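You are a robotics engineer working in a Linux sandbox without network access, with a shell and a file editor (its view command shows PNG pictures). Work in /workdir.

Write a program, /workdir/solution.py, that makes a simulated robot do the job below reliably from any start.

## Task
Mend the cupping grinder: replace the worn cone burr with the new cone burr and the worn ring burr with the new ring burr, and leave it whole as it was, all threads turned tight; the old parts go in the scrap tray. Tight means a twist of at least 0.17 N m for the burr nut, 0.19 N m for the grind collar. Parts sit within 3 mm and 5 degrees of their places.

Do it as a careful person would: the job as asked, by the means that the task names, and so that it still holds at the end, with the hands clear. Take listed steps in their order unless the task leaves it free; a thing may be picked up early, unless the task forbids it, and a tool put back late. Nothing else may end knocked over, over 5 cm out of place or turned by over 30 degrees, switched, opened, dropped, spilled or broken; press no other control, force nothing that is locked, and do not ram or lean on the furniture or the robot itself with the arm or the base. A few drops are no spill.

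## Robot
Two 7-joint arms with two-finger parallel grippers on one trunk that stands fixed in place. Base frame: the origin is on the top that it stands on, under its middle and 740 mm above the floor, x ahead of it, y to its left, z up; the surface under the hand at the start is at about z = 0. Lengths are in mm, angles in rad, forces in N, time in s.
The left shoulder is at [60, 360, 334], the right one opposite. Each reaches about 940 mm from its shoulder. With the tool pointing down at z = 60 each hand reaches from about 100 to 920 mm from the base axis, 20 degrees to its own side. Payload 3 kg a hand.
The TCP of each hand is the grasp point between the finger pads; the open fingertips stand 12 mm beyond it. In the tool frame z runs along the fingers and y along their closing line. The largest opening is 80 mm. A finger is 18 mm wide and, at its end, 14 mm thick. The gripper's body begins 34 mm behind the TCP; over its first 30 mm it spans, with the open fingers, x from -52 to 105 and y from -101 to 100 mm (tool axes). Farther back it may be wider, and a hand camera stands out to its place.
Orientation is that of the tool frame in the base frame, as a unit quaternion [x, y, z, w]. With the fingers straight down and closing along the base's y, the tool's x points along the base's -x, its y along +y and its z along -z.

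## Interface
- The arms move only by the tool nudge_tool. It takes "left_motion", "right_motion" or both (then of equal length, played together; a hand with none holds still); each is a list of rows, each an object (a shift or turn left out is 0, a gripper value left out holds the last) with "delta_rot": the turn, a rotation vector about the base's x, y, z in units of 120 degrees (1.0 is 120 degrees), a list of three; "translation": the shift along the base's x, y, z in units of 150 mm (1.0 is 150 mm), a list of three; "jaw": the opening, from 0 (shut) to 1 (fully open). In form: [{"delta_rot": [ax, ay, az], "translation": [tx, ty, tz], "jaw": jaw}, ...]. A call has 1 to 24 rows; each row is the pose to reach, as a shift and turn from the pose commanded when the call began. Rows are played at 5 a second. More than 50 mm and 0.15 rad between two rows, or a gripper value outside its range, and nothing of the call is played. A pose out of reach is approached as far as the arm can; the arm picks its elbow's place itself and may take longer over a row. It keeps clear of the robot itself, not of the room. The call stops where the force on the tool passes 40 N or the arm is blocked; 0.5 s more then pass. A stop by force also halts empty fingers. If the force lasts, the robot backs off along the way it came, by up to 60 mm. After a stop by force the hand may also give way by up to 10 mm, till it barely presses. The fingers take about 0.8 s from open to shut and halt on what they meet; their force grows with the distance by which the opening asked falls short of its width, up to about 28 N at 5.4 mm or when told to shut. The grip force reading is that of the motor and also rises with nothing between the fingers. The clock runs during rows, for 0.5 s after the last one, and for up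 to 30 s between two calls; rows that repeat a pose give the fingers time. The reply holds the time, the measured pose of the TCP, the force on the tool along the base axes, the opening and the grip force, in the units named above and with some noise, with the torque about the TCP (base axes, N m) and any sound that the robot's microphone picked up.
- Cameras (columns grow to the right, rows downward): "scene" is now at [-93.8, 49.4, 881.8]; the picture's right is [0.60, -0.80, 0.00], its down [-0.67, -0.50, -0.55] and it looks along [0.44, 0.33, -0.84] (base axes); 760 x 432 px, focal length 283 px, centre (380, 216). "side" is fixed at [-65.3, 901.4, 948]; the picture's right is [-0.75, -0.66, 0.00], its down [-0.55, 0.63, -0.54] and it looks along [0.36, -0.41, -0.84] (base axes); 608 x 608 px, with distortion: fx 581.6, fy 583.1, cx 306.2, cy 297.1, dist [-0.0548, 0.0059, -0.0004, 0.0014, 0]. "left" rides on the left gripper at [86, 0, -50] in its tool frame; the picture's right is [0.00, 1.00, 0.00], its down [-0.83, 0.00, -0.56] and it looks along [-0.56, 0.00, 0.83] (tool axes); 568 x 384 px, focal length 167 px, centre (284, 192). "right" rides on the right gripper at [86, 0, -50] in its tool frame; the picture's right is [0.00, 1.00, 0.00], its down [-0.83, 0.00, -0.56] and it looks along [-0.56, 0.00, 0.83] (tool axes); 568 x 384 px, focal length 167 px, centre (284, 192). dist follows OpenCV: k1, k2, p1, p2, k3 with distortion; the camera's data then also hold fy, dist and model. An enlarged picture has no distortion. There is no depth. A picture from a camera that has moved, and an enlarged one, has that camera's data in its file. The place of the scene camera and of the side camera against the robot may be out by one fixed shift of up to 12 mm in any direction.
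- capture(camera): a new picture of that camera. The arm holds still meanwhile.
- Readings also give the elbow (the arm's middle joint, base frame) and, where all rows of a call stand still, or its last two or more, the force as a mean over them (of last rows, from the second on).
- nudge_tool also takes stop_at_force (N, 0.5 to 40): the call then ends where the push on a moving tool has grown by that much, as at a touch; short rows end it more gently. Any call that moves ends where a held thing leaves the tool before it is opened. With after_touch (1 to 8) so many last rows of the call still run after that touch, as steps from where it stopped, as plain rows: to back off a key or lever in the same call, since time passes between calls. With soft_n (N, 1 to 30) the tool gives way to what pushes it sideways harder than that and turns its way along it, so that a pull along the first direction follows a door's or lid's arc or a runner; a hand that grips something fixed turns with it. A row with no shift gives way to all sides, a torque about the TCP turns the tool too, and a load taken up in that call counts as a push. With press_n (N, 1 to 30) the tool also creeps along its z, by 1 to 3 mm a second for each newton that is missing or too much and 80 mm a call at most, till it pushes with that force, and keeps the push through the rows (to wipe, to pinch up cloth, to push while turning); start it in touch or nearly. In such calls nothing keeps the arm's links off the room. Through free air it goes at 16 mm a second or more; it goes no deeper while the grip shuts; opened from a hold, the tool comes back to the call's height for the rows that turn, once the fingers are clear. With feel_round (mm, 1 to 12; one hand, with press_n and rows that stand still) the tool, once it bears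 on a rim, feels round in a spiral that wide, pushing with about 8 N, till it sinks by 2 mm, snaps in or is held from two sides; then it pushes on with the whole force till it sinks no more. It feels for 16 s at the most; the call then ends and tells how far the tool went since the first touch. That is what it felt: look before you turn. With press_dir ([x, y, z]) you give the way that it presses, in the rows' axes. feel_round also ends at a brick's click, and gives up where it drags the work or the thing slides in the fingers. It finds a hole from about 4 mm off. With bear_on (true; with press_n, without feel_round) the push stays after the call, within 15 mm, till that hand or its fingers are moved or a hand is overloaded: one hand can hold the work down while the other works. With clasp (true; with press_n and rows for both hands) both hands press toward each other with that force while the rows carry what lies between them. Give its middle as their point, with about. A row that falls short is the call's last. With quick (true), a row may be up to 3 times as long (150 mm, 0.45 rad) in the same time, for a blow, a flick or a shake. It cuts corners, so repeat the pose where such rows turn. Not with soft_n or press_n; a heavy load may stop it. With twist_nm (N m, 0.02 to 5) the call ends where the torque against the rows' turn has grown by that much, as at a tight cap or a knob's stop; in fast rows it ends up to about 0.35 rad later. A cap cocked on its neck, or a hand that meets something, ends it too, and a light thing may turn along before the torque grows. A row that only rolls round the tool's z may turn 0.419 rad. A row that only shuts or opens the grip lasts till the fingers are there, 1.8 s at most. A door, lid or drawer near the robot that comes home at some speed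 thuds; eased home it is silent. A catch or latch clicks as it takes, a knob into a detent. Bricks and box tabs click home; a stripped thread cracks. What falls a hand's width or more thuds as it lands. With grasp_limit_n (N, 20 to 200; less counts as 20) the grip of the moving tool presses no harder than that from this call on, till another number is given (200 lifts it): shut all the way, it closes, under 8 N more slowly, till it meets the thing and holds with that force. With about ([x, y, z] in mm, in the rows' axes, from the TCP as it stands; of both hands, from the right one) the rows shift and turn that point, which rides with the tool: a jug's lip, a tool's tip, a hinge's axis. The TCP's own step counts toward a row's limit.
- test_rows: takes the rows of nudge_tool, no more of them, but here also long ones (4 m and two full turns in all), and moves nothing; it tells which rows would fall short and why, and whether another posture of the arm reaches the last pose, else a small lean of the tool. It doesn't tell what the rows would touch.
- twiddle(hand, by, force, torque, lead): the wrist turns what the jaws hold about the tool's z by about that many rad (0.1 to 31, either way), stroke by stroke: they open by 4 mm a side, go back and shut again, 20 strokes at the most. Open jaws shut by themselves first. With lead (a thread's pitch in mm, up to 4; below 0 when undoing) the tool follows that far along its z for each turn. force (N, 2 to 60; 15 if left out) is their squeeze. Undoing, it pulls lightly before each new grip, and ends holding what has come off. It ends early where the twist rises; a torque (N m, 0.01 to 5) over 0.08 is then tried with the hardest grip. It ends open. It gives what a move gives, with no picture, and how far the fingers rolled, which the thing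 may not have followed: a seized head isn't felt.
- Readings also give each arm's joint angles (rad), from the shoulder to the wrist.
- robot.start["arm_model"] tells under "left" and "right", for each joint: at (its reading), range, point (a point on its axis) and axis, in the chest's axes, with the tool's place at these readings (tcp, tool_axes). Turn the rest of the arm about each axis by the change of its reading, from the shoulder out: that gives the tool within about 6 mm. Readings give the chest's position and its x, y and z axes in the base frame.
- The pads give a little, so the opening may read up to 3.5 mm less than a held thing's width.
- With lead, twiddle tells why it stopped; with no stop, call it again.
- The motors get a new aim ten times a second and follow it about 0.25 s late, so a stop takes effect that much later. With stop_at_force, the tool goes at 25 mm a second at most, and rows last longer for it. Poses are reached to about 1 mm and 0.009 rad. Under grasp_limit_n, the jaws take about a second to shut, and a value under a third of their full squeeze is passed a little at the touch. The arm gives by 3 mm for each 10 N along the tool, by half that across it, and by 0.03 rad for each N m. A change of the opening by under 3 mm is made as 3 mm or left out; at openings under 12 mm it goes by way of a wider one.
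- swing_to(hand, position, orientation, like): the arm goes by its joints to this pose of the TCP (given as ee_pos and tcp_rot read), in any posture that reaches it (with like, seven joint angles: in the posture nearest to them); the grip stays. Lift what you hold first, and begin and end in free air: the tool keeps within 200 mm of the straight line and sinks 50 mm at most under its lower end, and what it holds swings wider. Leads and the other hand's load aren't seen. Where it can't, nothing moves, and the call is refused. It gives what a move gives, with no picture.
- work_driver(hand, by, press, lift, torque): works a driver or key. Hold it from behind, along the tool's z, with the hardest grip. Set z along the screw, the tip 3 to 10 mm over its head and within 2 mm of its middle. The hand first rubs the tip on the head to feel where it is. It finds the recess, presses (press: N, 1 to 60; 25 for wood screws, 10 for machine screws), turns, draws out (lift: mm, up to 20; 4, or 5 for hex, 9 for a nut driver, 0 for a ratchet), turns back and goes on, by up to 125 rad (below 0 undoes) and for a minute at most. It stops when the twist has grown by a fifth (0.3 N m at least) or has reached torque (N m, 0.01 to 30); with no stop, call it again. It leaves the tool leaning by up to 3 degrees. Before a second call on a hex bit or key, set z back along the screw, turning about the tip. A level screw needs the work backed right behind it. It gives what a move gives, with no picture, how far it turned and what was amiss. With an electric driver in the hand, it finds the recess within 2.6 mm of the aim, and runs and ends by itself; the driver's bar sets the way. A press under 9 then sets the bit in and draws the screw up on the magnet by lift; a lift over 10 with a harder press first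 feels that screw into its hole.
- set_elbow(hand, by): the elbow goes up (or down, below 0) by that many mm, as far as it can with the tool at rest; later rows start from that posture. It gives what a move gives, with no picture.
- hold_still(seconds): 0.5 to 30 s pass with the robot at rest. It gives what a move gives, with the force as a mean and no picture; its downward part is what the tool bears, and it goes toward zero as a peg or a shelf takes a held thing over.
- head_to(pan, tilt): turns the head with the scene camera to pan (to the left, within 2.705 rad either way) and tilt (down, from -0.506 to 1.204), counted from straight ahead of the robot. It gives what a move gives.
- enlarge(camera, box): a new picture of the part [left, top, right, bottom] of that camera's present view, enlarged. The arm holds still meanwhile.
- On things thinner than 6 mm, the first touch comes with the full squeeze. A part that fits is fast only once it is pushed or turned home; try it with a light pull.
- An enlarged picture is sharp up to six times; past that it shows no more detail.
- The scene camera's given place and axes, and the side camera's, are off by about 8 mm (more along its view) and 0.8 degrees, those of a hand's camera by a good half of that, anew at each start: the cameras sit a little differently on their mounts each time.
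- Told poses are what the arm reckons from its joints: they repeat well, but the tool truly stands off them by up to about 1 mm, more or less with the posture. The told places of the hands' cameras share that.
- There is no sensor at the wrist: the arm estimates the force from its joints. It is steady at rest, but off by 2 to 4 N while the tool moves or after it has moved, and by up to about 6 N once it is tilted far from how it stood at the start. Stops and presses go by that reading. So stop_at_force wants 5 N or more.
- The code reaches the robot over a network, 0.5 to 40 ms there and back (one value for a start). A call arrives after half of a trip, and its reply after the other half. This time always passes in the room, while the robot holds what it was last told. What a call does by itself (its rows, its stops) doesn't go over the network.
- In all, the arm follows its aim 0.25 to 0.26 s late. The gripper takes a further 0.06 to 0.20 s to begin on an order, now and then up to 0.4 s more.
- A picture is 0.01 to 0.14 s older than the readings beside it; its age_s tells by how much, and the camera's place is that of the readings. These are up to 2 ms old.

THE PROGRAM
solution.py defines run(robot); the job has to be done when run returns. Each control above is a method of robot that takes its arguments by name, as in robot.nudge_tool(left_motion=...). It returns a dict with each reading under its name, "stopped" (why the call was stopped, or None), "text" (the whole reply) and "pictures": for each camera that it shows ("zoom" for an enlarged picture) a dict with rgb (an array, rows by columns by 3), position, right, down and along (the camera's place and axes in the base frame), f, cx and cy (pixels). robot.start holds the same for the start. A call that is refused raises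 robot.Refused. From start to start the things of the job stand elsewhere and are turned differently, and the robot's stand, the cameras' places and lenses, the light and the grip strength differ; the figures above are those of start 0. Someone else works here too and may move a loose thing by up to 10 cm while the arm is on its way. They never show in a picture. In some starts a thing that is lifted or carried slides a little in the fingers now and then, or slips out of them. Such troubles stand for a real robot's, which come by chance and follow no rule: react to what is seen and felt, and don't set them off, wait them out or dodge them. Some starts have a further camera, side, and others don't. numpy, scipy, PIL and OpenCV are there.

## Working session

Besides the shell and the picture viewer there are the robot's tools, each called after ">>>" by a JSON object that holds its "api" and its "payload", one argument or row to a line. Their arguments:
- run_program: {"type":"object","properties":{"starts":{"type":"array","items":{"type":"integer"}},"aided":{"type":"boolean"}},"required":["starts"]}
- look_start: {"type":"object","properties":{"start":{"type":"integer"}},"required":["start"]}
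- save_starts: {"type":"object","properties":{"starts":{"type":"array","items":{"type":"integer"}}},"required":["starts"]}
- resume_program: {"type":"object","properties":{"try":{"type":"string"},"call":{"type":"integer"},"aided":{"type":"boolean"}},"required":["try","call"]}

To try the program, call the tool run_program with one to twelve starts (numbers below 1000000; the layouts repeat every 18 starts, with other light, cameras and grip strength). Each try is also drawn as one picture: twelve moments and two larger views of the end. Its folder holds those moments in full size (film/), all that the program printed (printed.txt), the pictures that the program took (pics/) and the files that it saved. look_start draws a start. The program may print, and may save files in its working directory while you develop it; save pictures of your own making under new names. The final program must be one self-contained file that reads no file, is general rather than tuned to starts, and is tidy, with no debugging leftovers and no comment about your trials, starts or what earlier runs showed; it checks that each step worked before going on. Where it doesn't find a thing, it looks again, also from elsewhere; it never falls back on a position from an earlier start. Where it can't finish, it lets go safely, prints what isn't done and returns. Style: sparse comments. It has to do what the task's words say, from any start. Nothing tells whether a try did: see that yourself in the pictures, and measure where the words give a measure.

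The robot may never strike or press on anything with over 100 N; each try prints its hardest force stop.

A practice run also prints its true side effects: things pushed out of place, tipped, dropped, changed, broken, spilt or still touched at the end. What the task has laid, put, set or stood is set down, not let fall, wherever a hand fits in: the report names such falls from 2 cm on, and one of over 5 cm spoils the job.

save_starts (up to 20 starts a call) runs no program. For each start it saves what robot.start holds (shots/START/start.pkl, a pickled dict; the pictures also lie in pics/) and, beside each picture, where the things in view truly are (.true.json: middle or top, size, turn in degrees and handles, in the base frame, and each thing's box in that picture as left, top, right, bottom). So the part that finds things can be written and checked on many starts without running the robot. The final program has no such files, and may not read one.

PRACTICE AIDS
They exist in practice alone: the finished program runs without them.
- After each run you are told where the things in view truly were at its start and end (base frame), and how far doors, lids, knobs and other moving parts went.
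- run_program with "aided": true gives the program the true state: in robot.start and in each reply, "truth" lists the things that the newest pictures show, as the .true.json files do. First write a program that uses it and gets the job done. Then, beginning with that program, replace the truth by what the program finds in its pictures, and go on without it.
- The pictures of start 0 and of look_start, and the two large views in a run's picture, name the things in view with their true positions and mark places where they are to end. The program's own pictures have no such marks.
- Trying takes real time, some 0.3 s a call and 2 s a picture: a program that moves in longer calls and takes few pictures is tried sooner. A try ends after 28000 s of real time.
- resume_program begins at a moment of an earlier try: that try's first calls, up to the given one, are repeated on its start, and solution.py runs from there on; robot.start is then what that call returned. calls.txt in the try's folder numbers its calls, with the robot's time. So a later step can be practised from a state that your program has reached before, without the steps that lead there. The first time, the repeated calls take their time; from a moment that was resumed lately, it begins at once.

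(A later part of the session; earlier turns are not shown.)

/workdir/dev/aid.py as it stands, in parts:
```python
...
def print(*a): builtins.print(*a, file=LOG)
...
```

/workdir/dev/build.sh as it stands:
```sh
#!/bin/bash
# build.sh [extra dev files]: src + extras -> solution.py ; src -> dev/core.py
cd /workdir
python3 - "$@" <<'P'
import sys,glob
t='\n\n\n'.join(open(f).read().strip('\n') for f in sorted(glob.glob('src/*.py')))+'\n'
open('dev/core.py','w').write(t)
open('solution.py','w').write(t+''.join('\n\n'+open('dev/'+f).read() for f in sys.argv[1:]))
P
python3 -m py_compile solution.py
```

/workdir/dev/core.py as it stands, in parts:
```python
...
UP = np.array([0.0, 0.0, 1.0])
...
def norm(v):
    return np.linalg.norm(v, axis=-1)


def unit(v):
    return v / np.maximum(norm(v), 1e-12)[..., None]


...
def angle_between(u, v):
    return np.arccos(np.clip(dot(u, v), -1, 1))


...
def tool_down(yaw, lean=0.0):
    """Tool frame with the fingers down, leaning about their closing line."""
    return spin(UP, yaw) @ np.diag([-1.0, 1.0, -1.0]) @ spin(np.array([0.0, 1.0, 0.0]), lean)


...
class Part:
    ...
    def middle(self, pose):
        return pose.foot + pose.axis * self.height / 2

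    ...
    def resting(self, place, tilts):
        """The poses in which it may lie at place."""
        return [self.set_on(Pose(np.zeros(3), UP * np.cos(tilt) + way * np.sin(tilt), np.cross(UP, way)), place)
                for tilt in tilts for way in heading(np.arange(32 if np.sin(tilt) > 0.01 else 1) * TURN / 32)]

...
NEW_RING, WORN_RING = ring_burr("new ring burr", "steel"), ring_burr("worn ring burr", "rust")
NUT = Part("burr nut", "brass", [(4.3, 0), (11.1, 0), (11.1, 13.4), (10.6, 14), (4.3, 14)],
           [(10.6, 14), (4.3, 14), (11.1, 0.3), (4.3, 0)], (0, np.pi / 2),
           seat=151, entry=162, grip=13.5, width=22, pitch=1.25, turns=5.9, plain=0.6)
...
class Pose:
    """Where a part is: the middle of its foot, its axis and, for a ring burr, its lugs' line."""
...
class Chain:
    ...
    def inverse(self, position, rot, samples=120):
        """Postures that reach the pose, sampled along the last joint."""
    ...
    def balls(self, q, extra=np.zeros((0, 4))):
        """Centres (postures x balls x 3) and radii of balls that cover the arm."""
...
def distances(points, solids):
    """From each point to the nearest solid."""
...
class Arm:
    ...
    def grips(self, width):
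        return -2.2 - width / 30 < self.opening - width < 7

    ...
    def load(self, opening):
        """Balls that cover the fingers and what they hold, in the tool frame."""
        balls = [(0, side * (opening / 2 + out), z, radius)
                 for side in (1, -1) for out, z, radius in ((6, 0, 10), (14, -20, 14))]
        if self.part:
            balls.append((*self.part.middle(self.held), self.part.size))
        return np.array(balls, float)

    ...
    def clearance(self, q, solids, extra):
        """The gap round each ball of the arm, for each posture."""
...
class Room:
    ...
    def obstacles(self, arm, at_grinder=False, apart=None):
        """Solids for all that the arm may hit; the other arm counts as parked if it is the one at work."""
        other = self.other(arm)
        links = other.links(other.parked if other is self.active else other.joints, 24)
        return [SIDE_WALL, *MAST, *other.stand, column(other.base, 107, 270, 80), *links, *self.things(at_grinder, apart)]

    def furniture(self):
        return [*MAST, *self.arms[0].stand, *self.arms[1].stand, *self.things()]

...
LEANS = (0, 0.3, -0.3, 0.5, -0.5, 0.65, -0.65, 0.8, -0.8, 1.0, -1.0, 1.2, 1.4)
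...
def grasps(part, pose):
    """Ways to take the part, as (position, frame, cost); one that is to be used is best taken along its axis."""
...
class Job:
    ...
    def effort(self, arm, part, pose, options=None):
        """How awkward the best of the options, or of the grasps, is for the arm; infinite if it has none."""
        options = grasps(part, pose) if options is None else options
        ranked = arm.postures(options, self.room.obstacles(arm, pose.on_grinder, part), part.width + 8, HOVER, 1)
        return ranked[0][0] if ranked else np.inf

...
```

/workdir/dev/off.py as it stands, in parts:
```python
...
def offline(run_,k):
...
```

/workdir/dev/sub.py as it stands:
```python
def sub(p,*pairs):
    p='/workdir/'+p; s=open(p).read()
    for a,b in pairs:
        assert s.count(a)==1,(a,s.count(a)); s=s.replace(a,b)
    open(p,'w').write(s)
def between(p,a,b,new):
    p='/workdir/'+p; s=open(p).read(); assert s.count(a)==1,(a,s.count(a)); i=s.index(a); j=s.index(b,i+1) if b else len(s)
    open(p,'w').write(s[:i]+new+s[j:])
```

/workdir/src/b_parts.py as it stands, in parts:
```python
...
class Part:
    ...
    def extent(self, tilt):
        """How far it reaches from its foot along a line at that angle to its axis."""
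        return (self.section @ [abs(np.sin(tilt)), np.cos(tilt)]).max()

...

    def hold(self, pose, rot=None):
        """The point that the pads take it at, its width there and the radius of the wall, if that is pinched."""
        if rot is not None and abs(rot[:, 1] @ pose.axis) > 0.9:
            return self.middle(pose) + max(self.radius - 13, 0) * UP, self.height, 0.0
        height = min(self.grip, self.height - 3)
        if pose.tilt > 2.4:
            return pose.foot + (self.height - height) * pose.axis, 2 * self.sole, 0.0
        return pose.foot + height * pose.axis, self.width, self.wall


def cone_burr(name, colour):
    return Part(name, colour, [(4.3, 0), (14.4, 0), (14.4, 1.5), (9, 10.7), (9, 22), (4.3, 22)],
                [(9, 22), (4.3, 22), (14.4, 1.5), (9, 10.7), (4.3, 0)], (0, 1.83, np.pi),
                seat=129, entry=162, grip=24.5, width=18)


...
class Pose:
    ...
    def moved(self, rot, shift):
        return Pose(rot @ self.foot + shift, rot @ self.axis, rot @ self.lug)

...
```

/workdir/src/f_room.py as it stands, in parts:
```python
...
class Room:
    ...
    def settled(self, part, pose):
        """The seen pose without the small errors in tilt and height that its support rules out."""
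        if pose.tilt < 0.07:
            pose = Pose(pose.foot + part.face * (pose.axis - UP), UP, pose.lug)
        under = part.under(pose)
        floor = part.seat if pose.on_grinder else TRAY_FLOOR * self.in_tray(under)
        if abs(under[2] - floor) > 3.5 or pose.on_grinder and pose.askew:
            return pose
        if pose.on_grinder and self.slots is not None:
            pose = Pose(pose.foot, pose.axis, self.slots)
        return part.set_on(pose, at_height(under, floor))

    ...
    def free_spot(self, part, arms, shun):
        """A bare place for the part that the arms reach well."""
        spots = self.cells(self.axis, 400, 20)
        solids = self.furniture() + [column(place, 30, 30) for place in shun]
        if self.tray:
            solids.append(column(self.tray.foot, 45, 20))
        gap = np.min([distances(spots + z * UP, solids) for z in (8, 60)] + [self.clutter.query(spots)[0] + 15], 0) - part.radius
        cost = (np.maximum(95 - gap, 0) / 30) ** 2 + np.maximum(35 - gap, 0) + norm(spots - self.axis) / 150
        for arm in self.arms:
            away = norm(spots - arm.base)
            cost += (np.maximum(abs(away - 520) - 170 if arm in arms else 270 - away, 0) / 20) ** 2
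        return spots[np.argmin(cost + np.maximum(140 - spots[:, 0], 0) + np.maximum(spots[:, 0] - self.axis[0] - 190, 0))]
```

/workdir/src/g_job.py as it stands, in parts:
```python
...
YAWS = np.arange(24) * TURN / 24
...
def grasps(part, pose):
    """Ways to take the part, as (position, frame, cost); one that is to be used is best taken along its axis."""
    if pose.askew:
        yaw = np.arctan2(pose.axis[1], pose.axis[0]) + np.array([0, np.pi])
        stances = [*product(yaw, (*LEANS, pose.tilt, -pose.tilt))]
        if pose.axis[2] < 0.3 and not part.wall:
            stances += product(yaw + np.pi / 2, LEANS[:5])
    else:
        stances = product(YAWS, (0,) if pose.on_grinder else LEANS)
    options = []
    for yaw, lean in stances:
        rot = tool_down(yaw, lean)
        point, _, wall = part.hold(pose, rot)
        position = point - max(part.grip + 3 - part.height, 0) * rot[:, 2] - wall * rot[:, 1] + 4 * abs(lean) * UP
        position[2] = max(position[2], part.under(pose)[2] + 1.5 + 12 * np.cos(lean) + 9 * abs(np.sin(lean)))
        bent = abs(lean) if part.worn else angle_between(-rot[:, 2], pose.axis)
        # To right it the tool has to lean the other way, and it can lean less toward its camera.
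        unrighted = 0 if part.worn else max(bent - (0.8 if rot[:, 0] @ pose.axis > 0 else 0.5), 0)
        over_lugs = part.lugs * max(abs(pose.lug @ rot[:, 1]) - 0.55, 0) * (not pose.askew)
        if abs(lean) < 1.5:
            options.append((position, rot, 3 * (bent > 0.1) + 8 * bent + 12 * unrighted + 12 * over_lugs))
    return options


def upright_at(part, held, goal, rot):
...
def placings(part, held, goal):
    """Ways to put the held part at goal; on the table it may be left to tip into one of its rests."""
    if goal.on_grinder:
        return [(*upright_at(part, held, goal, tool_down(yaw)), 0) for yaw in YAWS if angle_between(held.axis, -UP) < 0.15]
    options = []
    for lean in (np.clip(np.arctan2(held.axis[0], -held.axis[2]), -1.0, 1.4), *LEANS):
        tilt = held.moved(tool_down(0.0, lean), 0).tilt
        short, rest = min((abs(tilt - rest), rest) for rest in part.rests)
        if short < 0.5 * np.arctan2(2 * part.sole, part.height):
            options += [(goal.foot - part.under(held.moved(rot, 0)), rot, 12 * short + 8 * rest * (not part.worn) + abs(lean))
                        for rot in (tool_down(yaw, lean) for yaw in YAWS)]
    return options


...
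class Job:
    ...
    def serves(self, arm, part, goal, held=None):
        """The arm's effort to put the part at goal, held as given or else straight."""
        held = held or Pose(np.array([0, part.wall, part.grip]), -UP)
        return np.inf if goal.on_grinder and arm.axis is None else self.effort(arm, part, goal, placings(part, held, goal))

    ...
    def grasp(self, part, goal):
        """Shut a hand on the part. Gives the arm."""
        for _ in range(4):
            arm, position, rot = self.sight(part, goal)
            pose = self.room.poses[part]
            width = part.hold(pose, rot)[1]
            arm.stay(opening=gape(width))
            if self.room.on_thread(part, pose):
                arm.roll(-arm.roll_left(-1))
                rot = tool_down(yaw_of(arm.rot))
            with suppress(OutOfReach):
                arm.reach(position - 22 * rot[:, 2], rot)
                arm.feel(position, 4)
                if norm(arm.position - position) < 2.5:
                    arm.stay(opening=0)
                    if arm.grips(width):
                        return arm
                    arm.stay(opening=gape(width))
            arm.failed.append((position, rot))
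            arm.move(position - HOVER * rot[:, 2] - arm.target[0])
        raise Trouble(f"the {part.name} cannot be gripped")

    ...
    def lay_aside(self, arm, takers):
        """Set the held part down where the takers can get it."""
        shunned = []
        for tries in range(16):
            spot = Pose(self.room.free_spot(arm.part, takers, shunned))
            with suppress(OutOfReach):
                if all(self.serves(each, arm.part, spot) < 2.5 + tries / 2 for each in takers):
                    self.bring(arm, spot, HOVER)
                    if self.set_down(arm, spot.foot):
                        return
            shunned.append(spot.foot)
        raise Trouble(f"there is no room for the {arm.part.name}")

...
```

```bash
cd /workdir/dev; cat > t_lying.py <<'E'
from off import *
import core,sys
rng=np.random.default_rng(0)
def stances(mode,part,pose):
    yaw0=np.arctan2(pose.axis[1],pose.axis[0]); out=[]
    devs={'a':[0],'b':[0,0.26,-0.26],'c':[0,.26,-.26,.52,-.52,.78]}[mode]
    for k in range(4):
        for d in devs:
            for lean in (LEANS if k%2==0 and d==0 else LEANS[:5]):
                rot=tool_down(yaw0+k*np.pi/2+d,lean); point=part.middle(pose)+max(part.radius-13,0)*UP
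                position=point+4*abs(lean)*UP
                position[2]=max(position[2],1.5+12*np.cos(lean)+9*abs(np.sin(lean)))
                out.append((position,rot,abs(d)+abs(lean)))
    return out
for run_ in sys.argv[1:]:
    job=offline(run_,5); r=job.room
    for part in (NUT,WORN_RING):
        res=[]
        for i in range(25):
            cells=r.cells(r.axis,150,5); c=cells[rng.integers(len(cells))]
            if distances(c+12*UP,r.furniture())<part.size: continue
            pose=part.resting(c,[np.pi/2])[rng.integers(32)]; r.poses.pop(part,None)
            row=[]
            for mode in 'abc':
                ok=row and row[-1] or any(np.isfinite(job.effort(a,part,pose,stances(mode,part,pose))) for a in r.arms)
                row.append(bool(ok))
            up=Pose(c); row.append(any(np.isfinite(job.effort(a,part,up)) for a in r.arms))
            res.append(row)
            if not row[0]: print('   ',(c-r.axis)[:2],row)
        print(run_,part.name,len(res),np.mean(res,0),flush=True)
E
export OMP_NUM_THREADS=1; (timeout 550 python3 t_lying.py 028_start72 028_start73 028_start75 > /tmp/a.txt 2>&1 & timeout 550 python3 t_lying.py 028_start77 028_start79 028_start84 > /tmp/b.txt 2>&1; wait); cat /tmp/a.txt /tmp/b.txt
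```

```text
    [ -40. -110.] [False, True, True, True]
028_start72 burr nut 17 [0.94 1.   1.   1.  ]
    [-125.   25.] [False, True, True, True]
    [-125.    5.] [False, False, False, False]
028_start72 worn ring burr 16 [0.88 0.94 0.94 0.94]
    [   5. -100.] [False, False, False, False]
    [-110.  -45.] [False, True, True, True]
    [110.  50.] [False, False, False, False]
    [  30. -100.] [False, False, False, False]
    [100. -35.] [False, False, False, False]
    [   0. -100.] [False, False, False, False]
    [75. 80.] [False, False, False, True]
    [110.  95.] [False, True, True, True]
028_start73 burr nut 18 [0.56 0.67 0.67 0.72]
    [ 80. -95.] [False, False, False, False]
    [ 10. -90.] [False, False, False, False]
    [ 50. -95.] [False, False, False, False]
028_start73 worn ring burr 12 [0.75 0.75 0.75 0.75]
    [ 45. 105.] [False, False, True, True]
    [-105.  -10.] [False, False, True, True]
    [-25. -80.] [False, False, False, False]
    [-140.    0.] [False, True, True, True]
    [ 20. 135.] [False, True, True, True]
028_start75 burr nut 15 [0.67 0.8  0.93 0.93]
    [ 15. 120.] [False, True, True, True]
028_start75 worn ring burr 10 [0.9 1.  1.  1. ]
    [-95.  35.] [False, False, False, True]
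    [85. 30.] [False, False, False, False]
    [ 70. 105.] [False, False, False, False]
    [-50. 105.] [False, False, True, True]
    [-20. 130.] [False, False, False, True]
    [115. -30.] [False, True, True, True]
    [ -10. -145.] [False, True, True, True]
    [130.  45.] [False, True, True, True]
    [135.  35.] [False, True, True, False]
    [115.  30.] [False, False, False, True]
    [ 90. -45.] [False, False, True, True]
    [-110.   -5.] [False, False, False, True]
028_start77 burr nut 18 [0.33 0.56 0.67 0.83]
    [125.  80.] [False, False, True, True]
    [95. 90.] [False, True, True, True]
    [120. -25.] [False, True, True, True]
028_start77 worn ring burr 19 [0.84 0.95 1.   1.  ]
    [105.  -5.] [False, False, False, False]
    [-135.  -45.] [False, False, False, True]
    [ -55. -120.] [False, True, True, True]
    [-115.  -60.] [False, False, False, False]
    [120. -25.] [False, False, False, False]
    [125.  55.] [False, False, False, True]
    [-135.   -5.] [False, True, True, True]
028_start79 burr nut 16 [0.56 0.69 0.69 0.81]
    [-55. -85.] [False, False, False, False]
    [115.  60.] [False, False, True, True]
    [ -40. -110.] [False, False, True, True]
    [ -45. -105.] [False, False, False, True]
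    [110.  40.] [False, False, False, False]
    [-120.    0.] [False, True, True, True]
    [ -35. -105.] [False, False, True, True]
    [110. -75.] [False, True, True, True]
028_start79 worn ring burr 20 [0.6  0.7  0.85 0.9 ]
    [-85.  -5.] [False, False, False, False]
    [ -25. -145.] [False, False, True, True]
    [115. -50.] [False, False, False, False]
    [-25. -80.] [False, False, False, True]
    [-90. 115.] [False, False, False, False]
    [-95.  45.] [False, False, False, False]
    [100.  35.] [False, False, False, True]
    [ 20. 140.] [False, False, True, True]
    [-85. -10.] [False, False, False, False]
    [-85.  70.] [False, False, False, False]
028_start84 burr nut 17 [0.41 0.41 0.53 0.65]
    [ 40. 130.] [False, True, True, True]
    [120.  55.] [False, True, True, True]
    [  95. -105.] [False, True, True, True]
    [110.  55.] [False, False, True, True]
    [100. -75.] [False, False, True, True]
    [-5. 95.] [False, True, True, True]
028_start84 worn ring burr 14 [0.57 0.86 1.   1.  ]
```

```bash
cd /workdir/runs; for d in */; do if grep -q "slipped" $d/log.txt 2>/dev/null; then echo "== $d"; grep -n -B3 "TROUBLE.*slipped" $d/log.txt | cut -c1-200 | head -8; n=$(grep -n "TROUBLE.*slipped" $d/log.txt | head -1 | cut -d: -f1); tail -n +$n $d/log.txt | grep "truth=\[" | head -1 | cut -c1-220; grep -m1 MOUNT $d/log.txt; fi; done
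```

```text
== 026_start54/
220-  #173 t=216 l n12 d=[0.0 0.0 1.5] rz=4.63 p=[355.1 400.6 163.2] yaw=2.16 tilt=0.01 F=[4.9 -2.6 -0.2] Tz=-0.12 o=58.5 g=34 m=0.09  
221-  #174 t=217 l n4 d=[0.0 0.0 4.0] rz=0.00 p=[354.9 400.5 167.0] yaw=2.16 tilt=0.00 F=[2.7 -2.0 -2.4] Tz=-0.08 o=58.5 g=34 m=0.09  
222-  #175 t=219 l n5 d=[0.0 0.0 55.7] rz=0.00 p=[354.1 400.7 223.2] yaw=2.16 tilt=0.00 F=[-0.3 -1.4 0.1] Tz=-0.17 o=13.0 g=0 m=0.13 STOP stopped in row 5 (left hand): the held thing left the tool; th
223:  TROUBLE something slipped from the left hand
--
534-  #435 t=669 l n6 d=[0.0 0.0 -22.0] rz=0.00 stop_=7 p=[435.8 259.7 24.4] yaw=-2.09 tilt=0.00 F=[0.0 -0.8 1.0] Tz=0.01 o=32.0 g=0 m=0.40  
535-  #436 t=670 l n2 d=[0.0 0.0 0.0] rz=0.00 jaw=0 p=[435.8 259.7 24.4] yaw=-2.09 tilt=0.00 F=[0.0 -0.8 0.9] Tz=0.01 o=17.0 g=34 m=0.40  
536-  #437 t=672 l n5 d=[0.0 0.0 50.0] rz=0.00 p=[435.4 260.0 74.8] yaw=-2.09 tilt=0.00 F=[0.9 -0.8 -1.5] Tz=-0.02 o=0.0 g=27 m=0.31 STOP stopped in row 5 (left hand): the held thing left the tool; th
  V179 grind collar n=396 half=20 s=0.35/0.5 got=None truth=[343.0 396.0 156.0] yaw=168 tilt=33 err=
  MOUNT [2.18 2.61 4.21 0.21 -0.67 -0.46] at=[356.54 400.67 241.00] miss=[0.3 0.4 0.3 0.4]
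== 028_start82/
325-insert ['left', ''] #280 real=719 cpu=53
326-  #281 t=428 l swing e=[-0.3 -0.4 0.5] dq=0.01 p=[175.9 19.9 184.0] yaw=-2.61 tilt=0.00 F=[-1.2 -2.0 -1.4] Tz=-0.22 o=22.0 g=29 m=0.20  
327-  #282 t=431 l swing e=[-84.1 -4.3 -2.5] dq=1.15 p=[270.2 -4.2 198.2] yaw=-0.96 tilt=0.01 F=[-0.9 -1.3 0.0] Tz=0.00 o=0.0 g=22 m=0.39 STOP stopped (left hand): the held thing left the tool; the co
328:  TROUBLE something slipped from the left hand
  V286 burr nut n=1443 half=18 s=0.00/0.3 got=None truth=[90.0 -5.0 7.0] yaw=169 tilt=180 err=
  MOUNT [-6.53 -2.43 -6.02 -0.84 -0.02 0.22] at=[355.98 0.57 241.00] miss=[0.1 0.3 0.3 0.4]
== 028_start84/
147-  #122 t=182 r n13 d=[0.0 0.0 1.6] rz=5.13 p=[355.9 -0.1 162.0] yaw=-2.02 tilt=0.00 F=[1.6 -0.1 0.0] Tz=0.16 o=58.7 g=43 m=0.31  
148-  #123 t=183 r n4 d=[0.0 0.0 4.0] rz=0.00 p=[355.8 -0.1 166.2] yaw=-2.03 tilt=0.00 F=[0.6 0.1 -1.8] Tz=0.07 o=58.7 g=43 m=0.30  
149-  #124 t=185 r n5 d=[0.0 0.0 56.9] rz=0.00 p=[355.5 -0.4 223.7] yaw=-2.03 tilt=0.00 F=[0.6 -1.3 -0.9] Tz=-0.14 o=53.7 g=0 m=0.22  
150:  TROUBLE the grind collar has slipped
  V128 grind collar n=1771 half=24 s=0.49/0.45 got=[337.8 1.4 155.6] tilt=15 truth=[343.0 1.0 156.0] yaw=17 tilt=31 err=[-5.2 0.4 -0.4]
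  MOUNT [2.58 0.25 1.86 0.01 -0.22 -0.26] at=[355.45 -0.25 241.00] miss=[0.4 0.2 0.3 0.1]
```

```bash
cd /workdir/runs; for s in 41 42 44 49 54 84 82; do for d in *_start$s; do echo "== $d: $(head -c 400 $d/printed.txt | tr '\n' ' ')"; grep -h -m2 -A12 -E "left the tool|has slipped|slip" $d/log.txt $d/printed.txt 2>/dev/null | grep -E "truth=\[|left the tool" | head -3 | cut -c1-200; done; done
```

```text
== 018_start41: FAILED 7 TypeError("dict() got multiple values for keyword argument 'k'") 
== 020_start41: FAILED 224 Trouble('not found: grind collar') 
  #118 t=165 r swing e=[0.2 -86.3 5.0] dq=0.60 p=[376.4 173.2 208.2] yaw=-2.00 tilt=0.010 F=[-0.8 -1.0 1.1] Tz=0.00 o=6.8 m=0.62 STOP stopped (right hand): the held thing left the tool; the commanded 
  V121 grind collar half=280 got=None truth=[433.0, 711.0, 30.0] yaw=37.0 tilt=90 err=
  V122 grind collar half=280 got=None truth=[433.0, 711.0, 30.0] yaw=37.0 tilt=90 err=
== 018_start42: FAILED 7 TypeError("dict() got multiple values for keyword argument 'k'") 
== 020_start42: FAILED 144 OutOfReach('the left arm cannot get there') 
  #141 t=205 l n6 d=[0.0 0.0 61.0] rz=0.00 p=[355.7 -0.1 191.1] yaw=-2.09 tilt=0.007 F=[-0.8 0.8 -0.8] Tz=0.02 o=30.0 m=0.53 STOP stopped in row 4 (left hand): the held thing left the tool; the comman
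  V144 worn ring burr half=280 got=None truth=[356.0, 0.0, 140.0] yaw=-91.0 tilt=0 err=
== 025_start42: start [355.9, 0.4, 153.5] [0.7, -0.5, 0.6] 43.5 23.7 [356.0, 0.0, 140.0] -90.0 0  [] up [356.0, 0.4, 156.4] [-0.2, -0.4, -0.4] 44.3 0.1 [356.0, 0.0, 140.0] -91.0 0  [] up [355.8, 0.6, 159.2] [0.0, 0.3, -1.9] 43.5 24.0 [356.0, 1.0, 143.0] -91.0 0  [] up [355.5, 0.2, 162.8] [0.2, 0.4, -2.4] 43.5 24.1 [356.0, 0.0, 146.0] -91.0 0  [] up [355.5, 0.4, 165.6] [-0.2, 0.1, -2.2] 43.5 23.5 [355.0, 0.0, 149.
== 018_start44: FAILED 7 TypeError("dict() got multiple values for keyword argument 'k'") 
== 020_start44: FAILED 143 OutOfReach('the left arm cannot get there') 
  #140 t=201 l n6 d=[0.0 0.0 61.0] rz=0.00 p=[305.6 50.2 214.5] yaw=-1.05 tilt=0.004 F=[-2.6 -0.7 -1.5] Tz=0.12 o=12.2 m=0.35 STOP stopped in row 6 (left hand): the held thing left the tool; the comma
  V143 worn ring burr half=280 got=None truth=[306.0, 50.0, 140.0] yaw=-90.0 tilt=0 err=
== 018_start49: FAILED 7 TypeError("dict() got multiple values for keyword argument 'k'") 
== 020_start49: FAILED 158 OutOfReach('the left arm cannot get there') 
  #153 t=232 l n6 d=[0.0 0.0 61.0] rz=0.00 p=[255.8 50.2 200.4] yaw=-2.10 tilt=0.002 F=[0.6 -0.3 0.8] Tz=-0.32 o=6.8 m=0.26 STOP stopped in row 5 (left hand): the held thing left the tool; the command
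  V158 worn ring burr half=280 got=None truth=[256.0, 51.0, 140.0] yaw=-90.0 tilt=0 err=
== 026_start54: FAILED Trouble('the new cone burr does not go on') 541 calls, real 1846 #175 something slipped from the left hand; #175 recover grind collar; #209 recover worn ring burr; #229 recover burr nut; #288 recover worn cone burr; #353 recover worn cone burr; #376 stopped in row 1 (left hand): the force on the tool passed its limit at 40 N (the readings; #376 the left hand met something; #376 recover new 
  #175 t=219 l n5 d=[0.0 0.0 55.7] rz=0.00 p=[354.1 400.7 223.2] yaw=2.16 tilt=0.00 F=[-0.3 -1.4 0.1] Tz=-0.17 o=13.0 g=0 m=0.13 STOP stopped in row 5 (left hand): the held thing left the tool; the co
  V179 grind collar n=396 half=20 s=0.35/0.5 got=None truth=[343.0 396.0 156.0] yaw=168 tilt=33 err=
  V181 grind collar n=396 half=20 s=0.32/0.5 got=None truth=[343.0 396.0 156.0] yaw=168 tilt=33 err=
== 028_start84: FINISHED 517 calls, real 1182 #124 the grind collar has slipped; #124 recover grind collar; #456 stopped in row 4 (right hand): the force on the tool passed its limit at 40 N (the reading; #459 stopped in row 3 (right hand): the force on the tool passed its limit at 40 N (the reading; #462 stopped in row 3 (right hand): the force on the tool passed its limit at 40 N (the reading; #465 stopped in r
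  V128 grind collar n=1771 half=24 s=0.49/0.45 got=[337.8 1.4 155.6] tilt=15 truth=[343.0 1.0 156.0] yaw=17 tilt=31 err=[-5.2 0.4 -0.4]
  V130 grind collar n=1 half=18 s=0.35/0.4 got=None truth=[343.0 1.0 156.0] yaw=17 tilt=31 err=
  V132 grind collar n=1771 half=24 s=0.61/0.45 got=[341.2 2.9 153.3] tilt=31 truth=[343.0 1.0 156.0] yaw=17 tilt=31 err=[-1.8 1.9 -2.7]
== 028_start82: FAILED Trouble('the right arm met something') 395 calls, real 1097 #282 something slipped from the left hand; #282 recover burr nut; #382 stopped (right hand): the force on the tool passed its limit at 40 N (the readings are fro; #382 the right arm met something 
  #282 t=431 l swing e=[-84.1 -4.3 -2.5] dq=1.15 p=[270.2 -4.2 198.2] yaw=-0.96 tilt=0.01 F=[-0.9 -1.3 0.0] Tz=0.00 o=0.0 g=22 m=0.39 STOP stopped (left hand): the held thing left the tool; the comman
  V286 burr nut n=1443 half=18 s=0.00/0.3 got=None truth=[90.0 -5.0 7.0] yaw=169 tilt=180 err=
  V287 burr nut n=279 half=18 s=0.00/0.3 got=None truth=[90.0 -5.0 7.0] yaw=169 tilt=180 err=
```

```bash
cd /workdir/dev; cat > t_block.py <<'E'
from off import *
import core,sys
rng=np.random.default_rng(0)
def best_gap(job,part,pose):
    r=job.room; best=(-99,None)
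    for a in r.arms:
        sol=r.obstacles(a,False,part); f=a.load(part.width+8)[:4]
        for p,rot,c in grasps(part,pose):
            q=a.chain.inverse(p,rot,40)
            if not len(q): continue
            g=a.clearance(q,sol,f); k=g.min(1).argmax()
            if g[k].min()>best[0]:
                b=g[k].argmin(); cen=a.chain.balls(q[k],f)[0][0,b]
                s=[distances(cen,[x]) for x in sol]; j=int(np.argmin(s))
                best=(round(g[k].min(),1),a.name,'ball',int(b),'solid',j-len(sol),sol[j][:6].round().tolist(),'lean %.2f'%angle_between(rot[:,2],-UP))
    return best
for run_,rels in (('028_start73',[(5,-100),(110,50),(30,-100),(100,-35),(80,-95)]),('028_start84',[(-85,-5),(115,-50),(-90,115),(-95,45),(-85,70)]),('028_start79',[(105,-5),(-115,-60),(120,-25),(-55,-85),(110,40)])):
    job=offline(run_,5); r=job.room; print(run_,r.axis,{p.name:x.foot[:2].round().tolist() for p,x in r.poses.items()},r.leaflet)
    for rel in rels:
        print(rel,best_gap(job,NUT,Pose(r.axis+[*rel,0])),flush=True)
E
OMP_NUM_THREADS=1 timeout 550 python3 t_block.py
```

```text
028_start73 [305.43  49.22   0.  ] {'worn cone burr': [305.0, 49.0], 'new cone burr': [296.0, 240.0], 'new ring burr': [220.0, 178.0], 'hopper lid': [446.0, -192.0], 'bean hopper': [326.0, -111.0], 'grind collar': [186.0, -71.0], 'worn ring burr': [223.0, -209.0], 'burr nut': [365.0, 189.0]} (array([433.  , 163.79,   0.  ]), array([ 0.99, -0.12, -0.  ]))
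(5, -100) (np.float64(-16.8), 'left', 'ball', 28, 'solid', -17, [305.0, 49.0, 0.0, 0.0, 0.0, 102.0], 'lean 0.30')
(110, 50) (np.float64(-8.9), 'right', 'ball', 16, 'solid', -17, [305.0, 49.0, 0.0, 0.0, 0.0, 102.0], 'lean 0.30')
(30, -100) (np.float64(-13.0), 'left', 'ball', 24, 'solid', -17, [305.0, 49.0, 0.0, 0.0, 0.0, 102.0], 'lean 0.30')
(100, -35) (np.float64(-13.6), 'left', 'ball', 24, 'solid', -17, [305.0, 49.0, 0.0, 0.0, 0.0, 102.0], 'lean 0.30')
(80, -95) (np.float64(-7.7), 'right', 'ball', 15, 'solid', -9, [326.0, -111.0, 42.0, 0.0, 0.0, 42.0], 'lean 0.00')
028_start84 [356.51  -0.33   0.  ] {'worn cone burr': [357.0, -0.0], 'new cone burr': [414.0, 215.0], 'new ring burr': [185.0, 196.0], 'hopper lid': [316.0, 160.0], 'bean hopper': [197.0, 80.0], 'grind collar': [378.0, -138.0], 'worn ring burr': [300.0, -234.0], 'burr nut': [196.0, -121.0]} (array([482.37, -67.47,   0.  ]), array([ 0.99, -0.16, -0.  ]))
(-85, -5) (np.float64(-3.4), 'right', 'ball', 36, 'solid', -16, [357.0, -0.0, 0.0, 72.0, 58.0, 10.0], 'lean 0.65')
(115, -50) (np.float64(-4.2), 'right', 'ball', 26, 'solid', -17, [357.0, -0.0, 0.0, 0.0, 0.0, 102.0], 'lean 0.30')
(-90, 115) (np.float64(0.3), 'right', 'ball', 27, 'solid', -10, [316.0, 160.0, 14.0, 0.0, 0.0, 14.0], 'lean 0.50')
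(-95, 45) (np.float64(-16.6), 'right', 'ball', 15, 'solid', -9, [197.0, 80.0, 42.0, 0.0, 0.0, 42.0], 'lean 1.20')
(-85, 70) (np.float64(-12.0), 'left', 'ball', 29, 'solid', -9, [197.0, 80.0, 42.0, 0.0, 0.0, 42.0], 'lean 0.00')
028_start79 [356.23 100.13   0.  ] {'worn cone burr': [356.0, 100.0], 'new cone burr': [353.0, 357.0], 'new ring burr': [371.0, 287.0], 'hopper lid': [396.0, -120.0], 'bean hopper': [216.0, -40.0], 'grind collar': [417.0, 460.0], 'worn ring burr': [224.0, -197.0], 'burr nut': [537.0, -141.0]} (array([496.65, 182.41,   0.  ]), array([ 1.  , -0.03, -0.  ]))
(105, -5) (np.float64(-12.4), 'right', 'ball', 28, 'solid', -17, [356.0, 100.0, 0.0, 0.0, 0.0, 102.0], 'lean 0.30')
(-115, -60) (np.float64(-3.0), 'left', 'ball', 27, 'solid', -9, [216.0, -40.0, 42.0, 0.0, 0.0, 42.0], 'lean 1.00')
(120, -25) (np.float64(-10.8), 'right', 'ball', 26, 'solid', -17, [356.0, 100.0, 0.0, 0.0, 0.0, 102.0], 'lean 0.30')
(-55, -85) (np.float64(-2.2), 'left', 'ball', 27, 'solid', -17, [356.0, 100.0, 0.0, 0.0, 0.0, 102.0], 'lean 0.00')
(110, 40) (np.float64(-0.8), 'left', 'ball', 25, 'solid', -2, [644.0, 179.0, 92.0, 90.0, 210.0, 148.0], 'lean 0.00')
```

```bash
cd /workdir; ls dev runs | head -150 | tr '\n' ' '; grep -l restore dev/*.py; sed -n 278,292p runs/028_start82/calls.txt | cut -c1-200; grep -n -E "^(install|remove|scrap)" runs/028_start82/log.txt
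```

```text
dev: aid.py build.sh core.py e1.py e2.py e3.py e4.py e5.py e6.py e7.py e8.py e9.py fake.py fk.sh kin.py m7.npy mk.sh mont.py mounts.pkl off.py pp.sh recs.py smoke.py sub.py t_ba.py t_base.py t_block.py t_cal.py t_close.py t_clut.py t_cost.py t_dbg.py t_dbg2.py t_dim.py t_facts.py t_fore.py t_fore2.py t_held.py t_hop.py t_hop2.py t_keep.py t_kin.py t_leaf.py t_look.py t_lug.py t_lug2.py t_lug3.py t_lug4.py t_lug5.py t_lying.py t_m2.py t_mast.py t_noise.py t_prof.py t_re.py t_room.py t_room2.py t_room3.py t_scene.py t_show.py t_show2.py t_sup.py t_sup2.py t_tray.py t_v1.py t_wall.py t_wide.py v0.py xlib.py  runs: 002_start7 003_start7 004_start7 006_start7 007_start7 008_start7 009_start7 010_start7 011_start11 011_start13 011_start16 011_start4 012_start10 012_start6 012_start9 013_start19 013_start22 013_start25 013_start26 013_start29 013_start34 014_start19 014_start22 014_start25 014_start26 014_start29 014_start34 015_start19 015_start22 015_start25 015_start26 015_start29 015_start34 016_start19 017_start19 018_start36 018_start38 018_start40 018_start41 018_start42 018_start44 018_start47 018_start49 018_start50 018_start51 018_start52 018_start53 019_start36 020_start36 020_start38 020_start40 020_start41 020_start42 020_start44 020_start47 020_start49 020_start50 020_start51 020_start52 020_start53 021_start36 022_start47 023_start36 024_start36 025_start42 026_start54 026_start55 026_start56 026_start58 026_start59 026_start60 026_start62 026_start63 026_start65 026_start67 026_start69 026_start70 027_start63 dev/aid.py
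278 423.8 s nudge_tool
279 425.3 s nudge_tool
280 425.3 s enlarge
281 428.2 s swing_to
282 431.1 s swing_to
283 432.2 s nudge_tool
284 433.5 s nudge_tool
285 436.0 s swing_to
286 436.1 s enlarge
287 438.8 s enlarge
288 439.5 s enlarge
289 440.3 s enlarge
290 440.4 s enlarge
291 444.2 s swing_to
292 444.2 s enlarge
73:remove ['hopper lid'] #61 real=132 cpu=12
94:remove ['bean hopper'] #78 real=174 cpu=14
116:remove ['grind collar'] #96 real=210 cpu=17
163:scrap ['worn ring burr'] #138 real=323 cpu=20
191:remove ['burr nut'] #160 real=413 cpu=34
265:scrap ['worn cone burr'] #229 real=589 cpu=36
294:install ['new cone burr'] #254 real=662 cpu=49
314:install ['burr nut'] #271 real=702 cpu=51
```

```bash
cd /workdir/dev; python3 - <<'E'
from sub import *
between('src/b_parts.py','    def hold(self','\n\ndef cone_burr','''    def hold(self, pose, rot=None):
        """The point that the pads take it at, its width there and the radius of the wall, if that is pinched."""
        if rot is not None and abs(rot[:, 1] @ pose.axis) > 0.2:
            slant = angle_between(rot[:, 1], pose.axis)
            return self.middle(pose) + max(self.radius - 13, 0) * UP, self.extent(slant) + self.extent(np.pi - slant), 0.0
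        height = min(self.grip, self.height - 3)
        if pose.tilt > 2.4:
            return pose.foot + (self.height - height) * pose.axis, 2 * self.sole, 0.0
        return pose.foot + height * pose.axis, self.width, self.wall
''')
sub('src/g_job.py',('''        yaw = np.arctan2(pose.axis[1], pose.axis[0]) + np.array([0, np.pi])
        stances = [*product(yaw, (*LEANS, pose.tilt, -pose.tilt))]
        if pose.axis[2] < 0.3 and not part.wall:
            stances += product(yaw + np.pi / 2, LEANS[:5])
''','''        yaws = YAWS + np.arctan2(pose.axis[1], pose.axis[0])
        stances = [*product(yaws[::12], (*LEANS, pose.tilt, -pose.tilt))]
        if pose.axis[2] < 0.3 and not part.wall:
            stances += product(np.delete(yaws, [0, 12]), LEANS[:5])
'''),
('''        over_lugs = part.lugs * max(abs(pose.lug @ rot[:, 1]) - 0.55, 0) * (not pose.askew)
        if abs(lean) < 1.5:
            options.append((position, rot, 3 * (bent > 0.1) + 8 * bent + 12 * unrighted + 12 * over_lugs))
''','''        over_lugs = part.lugs * max(abs(pose.lug @ rot[:, 1]) - 0.55, 0) * (not pose.askew)
        slant = abs(rot[:, 1] @ pose.axis)
        over_ends = 0 if slant < 0.2 else 2 - slant
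        if abs(lean) < 1.5:
            options.append((position, rot, 3 * (bent > 0.1) + 8 * bent + 12 * (unrighted + over_lugs + over_ends)))
'''),
('''        if short < 0.5 * np.arctan2(2 * part.sole, part.height):
            options += [(goal.foot - part.under(held.moved(rot, 0)), rot, 12 * short + 8 * rest * (not part.worn) + abs(lean))
                        for rot in (tool_down(yaw, lean) for yaw in YAWS)]
''','''        for yaw in YAWS if short < 0.5 * np.arctan2(2 * part.sole, part.height) else ():
            rot = tool_down(yaw, lean)
            # What has to be left lying is best righted with its top toward the robot.
            unready = 0 if part.worn else 8 * rest + 4 * np.sin(rest) * (rot @ held.axis @ unit(goal.foot))
            options.append((goal.foot - part.under(held.moved(rot, 0)), rot, 12 * short + unready + abs(lean)))
'''),
('''                    if arm.grips(width):
                        return arm
''','''                    if arm.grips(width) or pose.askew and arm.opening > width / 2:
                        return arm
'''))
sub('src/f_room.py',('''        under = part.under(pose)
        floor =''','''        if part is NUT and pose.tilt > 1.3 and pose.axis @ pose.foot > 0:
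            pose = Pose(pose.foot + part.height * pose.axis, -pose.axis, pose.lug)
        under = part.under(pose)
        floor ='''),
('''        cost = (np.maximum(95 - gap, 0) / 30) ** 2 + np.maximum(35 - gap, 0) + norm(spots - self.axis) / 150
''','''        cost = (np.maximum(95 - gap, 0) / 30) ** 2 + np.maximum(35 - gap, 0) + abs(norm(spots - self.axis) - 170 - part.height) / 60
'''))
E
cd ..; dev/build.sh aid.py; cd dev;  export OMP_NUM_THREADS=1; (TIP=1 timeout 500 python3 fake.py 3 4 1 > /tmp/a.txt 2>&1 &  TIP=1 timeout 500 python3 fake.py 6 11 13 > /tmp/b.txt 2>&1; wait); cat /tmp/a.txt /tmp/b.txt
```

```text
3 Trouble('no hand gets a good hold of the burr nut') t=1086 calls=999 swings=171 cpu=81 survey t=67 lr lid:r [ 486 -210] hopper:r [ 406 -330] collar:r [306 270] ring:r [ 278 -205] nut:r [146 -10] cone:r [ 301 -159] cone:r nut:rL1.4 [146 110] nut:lL1.3F [166 -70] nut:lL1.3 [166 -70] nut:lL1.3 [166 -70] nut:lL1.3 [166 -70] nut:lL1.3 [166 -70] RECOVER nut:lL1.3 [166 -70] nut:lL1.3 [166 -70] nut:lL1.3 [166 -70] nut:lL1.3 [166 -70] nut:lL1.3 [166 -70] nut:lL1.3 [166 -70] RECOVER nut:lL1.3 [166 -70] nut:lL1.3 [166 -70] nut:lL1.3 [166 -70] nut:lL1.3 [166 -70] nut:lL1.3 [166 -70] nut:lL1.3 [166 -70] RECOVER nut:lL1.3 [166 -70] nut:lL1.3 [166 -70] nut:lL1.3 [166 -70] nut:lL1.3 [166 -70] nut:lL1.3 [166 -70] nut:lL1.3 [166 -70] RECOVER nut:lL1.3 [166 -70] nut:lL1.3 [166 -70] nut:lL1.3 [166 -70] nut:lL1.3 [166 -70] nut:lL1.3 [166 -70] nut:lL1.3 [166 -70] RECOVER nut:lL1.3 [166 -70] nut:lL1.3 [166 -70] nut:lL1.3 [166 -70] nut:lL1.3 [166 -70] nut:lL1.3 [166 -70] nut:lL1.3 [166 -70] RECOVER nut:lL1.3 [166 -70] nut:lL1.3 [166 -70] nut:lL1.3 [166 -70] nut:lL1.3 [166 -70] nut:lL1.3 [166 -70] nut:lL1.3 [166 -70]
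4 Trouble('no hand gets a good hold of the burr nut') t=1367 calls=1061 swings=232 cpu=100 survey t=65 lr lid:r [156 100] hopper:r [216 -60] collar:r [ 536 -180] ring:l [ 350 -178] nut:l [436 280] cone:l [ 329 -226] cone:l nut:lL0.8F [436 280] nut:lL0.9F [436 280] nut:lL0.9F [436 280] nut:lL0.9F [436 280] nut:lL0.9F [436 280] nut:lL0.9F [436 280] RECOVER nut:lL0.9F [436 280] nut:lL0.9F [436 280] nut:lL0.9F [436 280] nut:lL0.9F [436 280] nut:lL0.9F [436 280] nut:lL0.9F [436 280] RECOVER nut:lL0.9F [436 280] nut:lL0.9F [436 280] nut:lL0.9F [436 280] nut:lL0.9F [436 280] nut:lL0.9F [436 280] nut:lL0.9F [436 280] RECOVER nut:lL0.9F [436 280] nut:lL0.9F [436 280] nut:lL0.9F [436 280] nut:lL0.9F [436 280] nut:lL0.9F [436 280] nut:lL0.9F [436 280] RECOVER nut:lL0.9F [436 280] nut:lL0.9F [436 280] nut:lL0.9F [436 280] nut:lL0.9F [436 280] nut:lL0.9F [436 280] nut:lL0.9F [436 280] RECOVER nut:lL0.9F [436 280] nut:lL0.9F [436 280] nut:lL0.9F [436 280] nut:lL0.9F [436 280] nut:lL0.9F [436 280] nut:lL0.9F [436 280] RECOVER nut:lL0.9F [436 280] nut:lL0.9F [436 280] nut:lL0.9F [436 280] nut:lL0.9F [436 280] nut:lL0.9F [436 280] nut:lL0.9F [436 280]
1 OK t=816 calls=589 swings=145 cpu=55 survey t=67 lr lid:r [ 406 -170] hopper:r [ 466 -310] collar:r [146 110] ring:r [ 231 -194] nut:r [146 -10] cone:l [ 252 -242] cone:r nut:rL1.3F [326 230] nut:rL1.3 [326 230] nut:rL0.8F [326 230] nut:r ring:r collar:rL1.9 [306 250] collar:rL0.4F [306 250] collar:r hopper:rL1.7 [306 270] hopper:lL0.3F [146 -90] hopper:l lid:l
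6 Trouble('no hand gets a good hold of the burr nut') t=1061 calls=985 swings=159 cpu=76 survey t=65 lr lid:r [356 260] hopper:r [ 416 -300] collar:r [156  80] ring:l [ 211 -181] nut:l [176 -40] cone:l [ 229 -229] cone:lF nut:lL0.8 [176 -40] nut:lL1.3 [176 -40] nut:lL1.3 [176 -40] nut:lL1.3 [176 -40] nut:lL1.3 [176 -40] nut:lL1.3 [176 -40] RECOVER nut:lL1.3 [176 -40] nut:lL1.3 [176 -40] nut:lL1.3 [176 -40] nut:lL1.3 [176 -40] nut:lL1.3 [176 -40] nut:lL1.3 [176 -40] RECOVER nut:lL1.3 [176 -40] nut:lL1.3 [176 -40] nut:lL1.3 [176 -40] nut:lL1.3 [176 -40] nut:lL1.3 [176 -40] nut:lL1.3 [176 -40] RECOVER nut:lL1.3 [176 -40] nut:lL1.3 [176 -40] nut:lL1.3 [176 -40] nut:lL1.3 [176 -40] nut:lL1.3 [176 -40] nut:lL1.3 [176 -40] RECOVER nut:lL1.3 [176 -40] nut:lL1.3 [176 -40] nut:lL1.3 [176 -40] nut:lL1.3 [176 -40] nut:lL1.3 [176 -40] nut:lL1.3 [176 -40] RECOVER nut:lL1.3 [176 -40] nut:lL1.3 [176 -40] nut:lL1.3 [176 -40] nut:lL1.3 [176 -40] nut:lL1.3 [176 -40] nut:lL1.3 [176 -40] RECOVER nut:lL1.3 [176 -40] nut:lL1.3 [176 -40] nut:lL1.3 [176 -40] nut:lL1.3 [176 -40] nut:lL1.3 [176 -40] nut:lL1.3 [176 -40]
11 OK t=851 calls=616 swings=151 cpu=46 survey t=86 lr lid:r [236  20] hopper:r [156 120] collar:r [416  60] ring:r [421 -55] nut:r [296 -80] cone:r [ 412 -106] cone:lF nut:rL1.3 [296 -80] nut:rL0.9 [296 -80] nut:r ring:lL0.3F [416 400] ring:l collar:lL1.9 [536 480] collar:lL0.6F [416 400] collar:lL0.3 [536 480] collar:l hopper:rL1.7F [156 120] hopper:rL0.5F [156 120] hopper:r lid:r
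13 OK t=827 calls=575 swings=164 cpu=61 survey t=65 lr lid:r [ 256 -110] hopper:r [ 396 -290] collar:r [256 190] ring:l [ 127 -200] nut:r [296 290] cone:r [ 150 -246] cone:lF nut:lL1.3F [156 -70] nut:l ring:lF collar:lL1.9F [416 370] collar:rL1.3 [256 190] collar:r hopper:rL1.7 [ 396 -290] hopper:lL0.5 [416 390] hopper:l lid:l
```

```bash
cd /workdir/dev; python3 - <<'E'
from sub import *
sub('src/g_job.py',('''8 * rest + 4 * np.sin(rest) * (rot @ held.axis @ unit(goal.foot))''','''12 * rest + 3 * np.sin(rest) * (1 + rot @ held.axis @ unit(goal.foot))'''),
('''            options.append((goal.foot - part.under(held.moved(rot, 0)), rot, 12 * short + unready + abs(lean)))
    return options
''','''            options.append((goal.foot - part.under(held.moved(rot, 0)), rot, 12 * short + unready + abs(lean)))
    least = min(map(itemgetter(2), options), default=0)
    return [(position, rot, cost - least) for position, rot, cost in options]
'''),
('''                if all(self.serves(each, arm.part, spot) < 2.5 + tries / 2 for each in takers):
''','''                if (all(self.serves(each, arm.part, spot) < 2.5 + tries / 2 for each in takers)
                        and self.serves(arm, arm.part, spot, arm.held) < 12 + 2 * tries):
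'''))
E
cd ..; dev/build.sh aid.py; cd dev;  export OMP_NUM_THREADS=1; (TIP=1 timeout 570 python3 fake.py 3 4 1 0 2 > /tmp/a.txt 2>&1 &  TIP=1 timeout 570 python3 fake.py 6 11 13 16 10 > /tmp/b.txt 2>&1; wait); cut -c1-600 /tmp/a.txt /tmp/b.txt
```

```text
3 Trouble('no hand gets a good hold of the burr nut') t=1137 calls=1012 swings=184 cpu=231 survey t=67 lr lid:r [ 486 -210] hopper:r [ 406 -330] collar:r [306 270] ring:r [ 278 -205] nut:r [146 -10] cone:r [ 301 -159] cone:r nut:rL1.4 [146 110] nut:lL1.3F [406 430] nut:lL0.8F [166 -70] nut:lL1.3F [166 -70] nut:lL1.1F [ 406 -130] nut:lL1.1 [ 406 -130] RECOVER nut:lL1.1 [ 406 -130] nut:lL1.1 [ 406 -130] nut:lL1.1 [ 406 -130] nut:lL1.1 [ 406 -130] nut:lL1.1 [ 406 -130] nut:lL1.1 [ 406 -130] RECOVER nut:lL1.1 [ 406 -130] nut:lL1.1 [ 406 -130] nut:lL1.1 [ 406 -130] nut:lL1.1 [ 406 -130] nut:lL1.1 [
4 Trouble('no hand gets a good hold of the burr nut') t=1367 calls=1061 swings=232 cpu=130 survey t=65 lr lid:r [156 100] hopper:r [216 -60] collar:r [ 536 -180] ring:l [ 350 -178] nut:l [436 280] cone:l [ 329 -226] cone:l nut:lL0.8F [436 280] nut:lL0.9F [436 280] nut:lL0.9F [436 280] nut:lL0.9F [436 280] nut:lL0.9F [436 280] nut:lL0.9F [436 280] RECOVER nut:lL0.9F [436 280] nut:lL0.9F [436 280] nut:lL0.9F [436 280] nut:lL0.9F [436 280] nut:lL0.9F [436 280] nut:lL0.9F [436 280] RECOVER nut:lL0.9F [436 280] nut:lL0.9F [436 280] nut:lL0.9F [436 280] nut:lL0.9F [436 280] nut:lL0.9F [436 280] nut:
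1 OK t=773 calls=562 swings=132 cpu=50 survey t=67 lr lid:r [ 406 -170] hopper:r [ 466 -310] collar:r [146 110] ring:r [ 231 -194] nut:r [146 -10] cone:l [ 252 -242] cone:r nut:rL1.3F [326 230] nut:rL1.3 [326 230] nut:rL0.8F [326 230] nut:r ring:r collar:rL1.9 [306 250] collar:rL0.4F [306 250] collar:r hopper:rL1.7 [306 270] hopper:l lid:l
0 OK t=735 calls=527 swings=122 cpu=48 survey t=75 lr lid:l [496 100] hopper:r [176 100] collar:l [356  40] ring:l [306 225] nut:l [436 200] cone:l [328 178] cone:l nut:lL0.8F [436 200] nut:lL1.1F [436 200] nut:l ring:l collar:lL1.9 [356  40] collar:lL0.8F [356  40] collar:l hopper:r lid:l
2 OutOfReach('the left arm cannot get there') t=395 calls=308 swings=67 cpu=49 survey t=66 lr lid:r [326 250] hopper:r [146 110] collar:r [446 230] ring:r [ 286 -208] nut:r [326 -70] cone:r [ 296 -157] cone:r RECOVER RECOVER RECOVER RECOVER RECOVER RECOVER
6 OK t=776 calls=566 swings=126 cpu=51 survey t=65 lr lid:r [356 260] hopper:r [ 416 -300] collar:r [156  80] ring:l [ 211 -181] nut:l [176 -40] cone:l [ 229 -229] cone:lF nut:lL0.8 [176 -40] nut:lL1.3 [436 180] nut:lL0.9F [176 -40] nut:lL1.1F [176 -40] nut:l ring:l collar:rL1.9 [176 120] collar:rL1.3 [176 120] collar:r hopper:rL0.5 [ 416 -300] hopper:r lid:r
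11 OK t=860 calls=618 swings=153 cpu=52 survey t=86 lr lid:r [236  20] hopper:r [156 120] collar:r [416  60] ring:r [421 -55] nut:r [296 -80] cone:r [ 412 -106] cone:lF nut:rL1.3 [ 516 -160] nut:rL1.1F [296 -80] nut:r ring:lL0.3F [416 400] ring:l collar:lL1.9 [536 480] collar:lL0.6F [416 400] collar:lL0.3 [536 480] collar:l hopper:rL1.7F [156 120] hopper:rL0.5F [156 120] hopper:r lid:r
13 OK t=827 calls=575 swings=164 cpu=63 survey t=65 lr lid:r [ 256 -110] hopper:r [ 396 -290] collar:r [256 190] ring:l [ 127 -200] nut:r [296 290] cone:r [ 150 -246] cone:lF nut:lL1.3F [156 -70] nut:l ring:lF collar:lL1.9F [416 370] collar:rL1.3 [256 190] collar:r hopper:rL1.7 [ 396 -290] hopper:lL0.5 [416 390] hopper:l lid:l
16 Trouble('no hand gets a good hold of the grind collar') t=1427 calls=1208 swings=251 cpu=118 survey t=95 lr lid:r [326 -10] hopper:r [186  10] collar:r [446 -10] ring:r [253 165] nut:r [346 150] cone:r [243 114] cone:lF [346  90] cone:r nut:rL1.1 [166 190] nut:rL0.9F [346 150] nut:r ring:l [346 130] ring:r collar:rL1.9F [446 -10] collar:rL1.6 [446 -10] collar:rL1.2F [446 -10] collar:rL1.2F [446 -10] collar:rL1.2F [446 -10] collar:rL1.2F [446 -10] RECOVER collar:rL1.2F [446 -10] collar:rL1.2F [446 -10] collar:rL1.2F [446 -10] collar:rL1.2F [446 -10] collar:rL1.2F [446 -10] collar:rL1.2F [446
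10 OK t=777 calls=557 swings=130 cpu=45 survey t=65 lr lid:r [316 260] hopper:r [ 496 -300] collar:r [156  60] ring:l [ 338 -204] nut:l [176 -80] cone:l [ 318 -156] cone:l nut:lL2.1 [176 -80] nut:lL1.1 [536 340] nut:lL0.8F [176 -80] nut:l ring:lF collar:rL1.9 [176 120] collar:rL1.3 [176 120] collar:r hopper:lL0.3F [ 156 -100] hopper:l lid:lF
```

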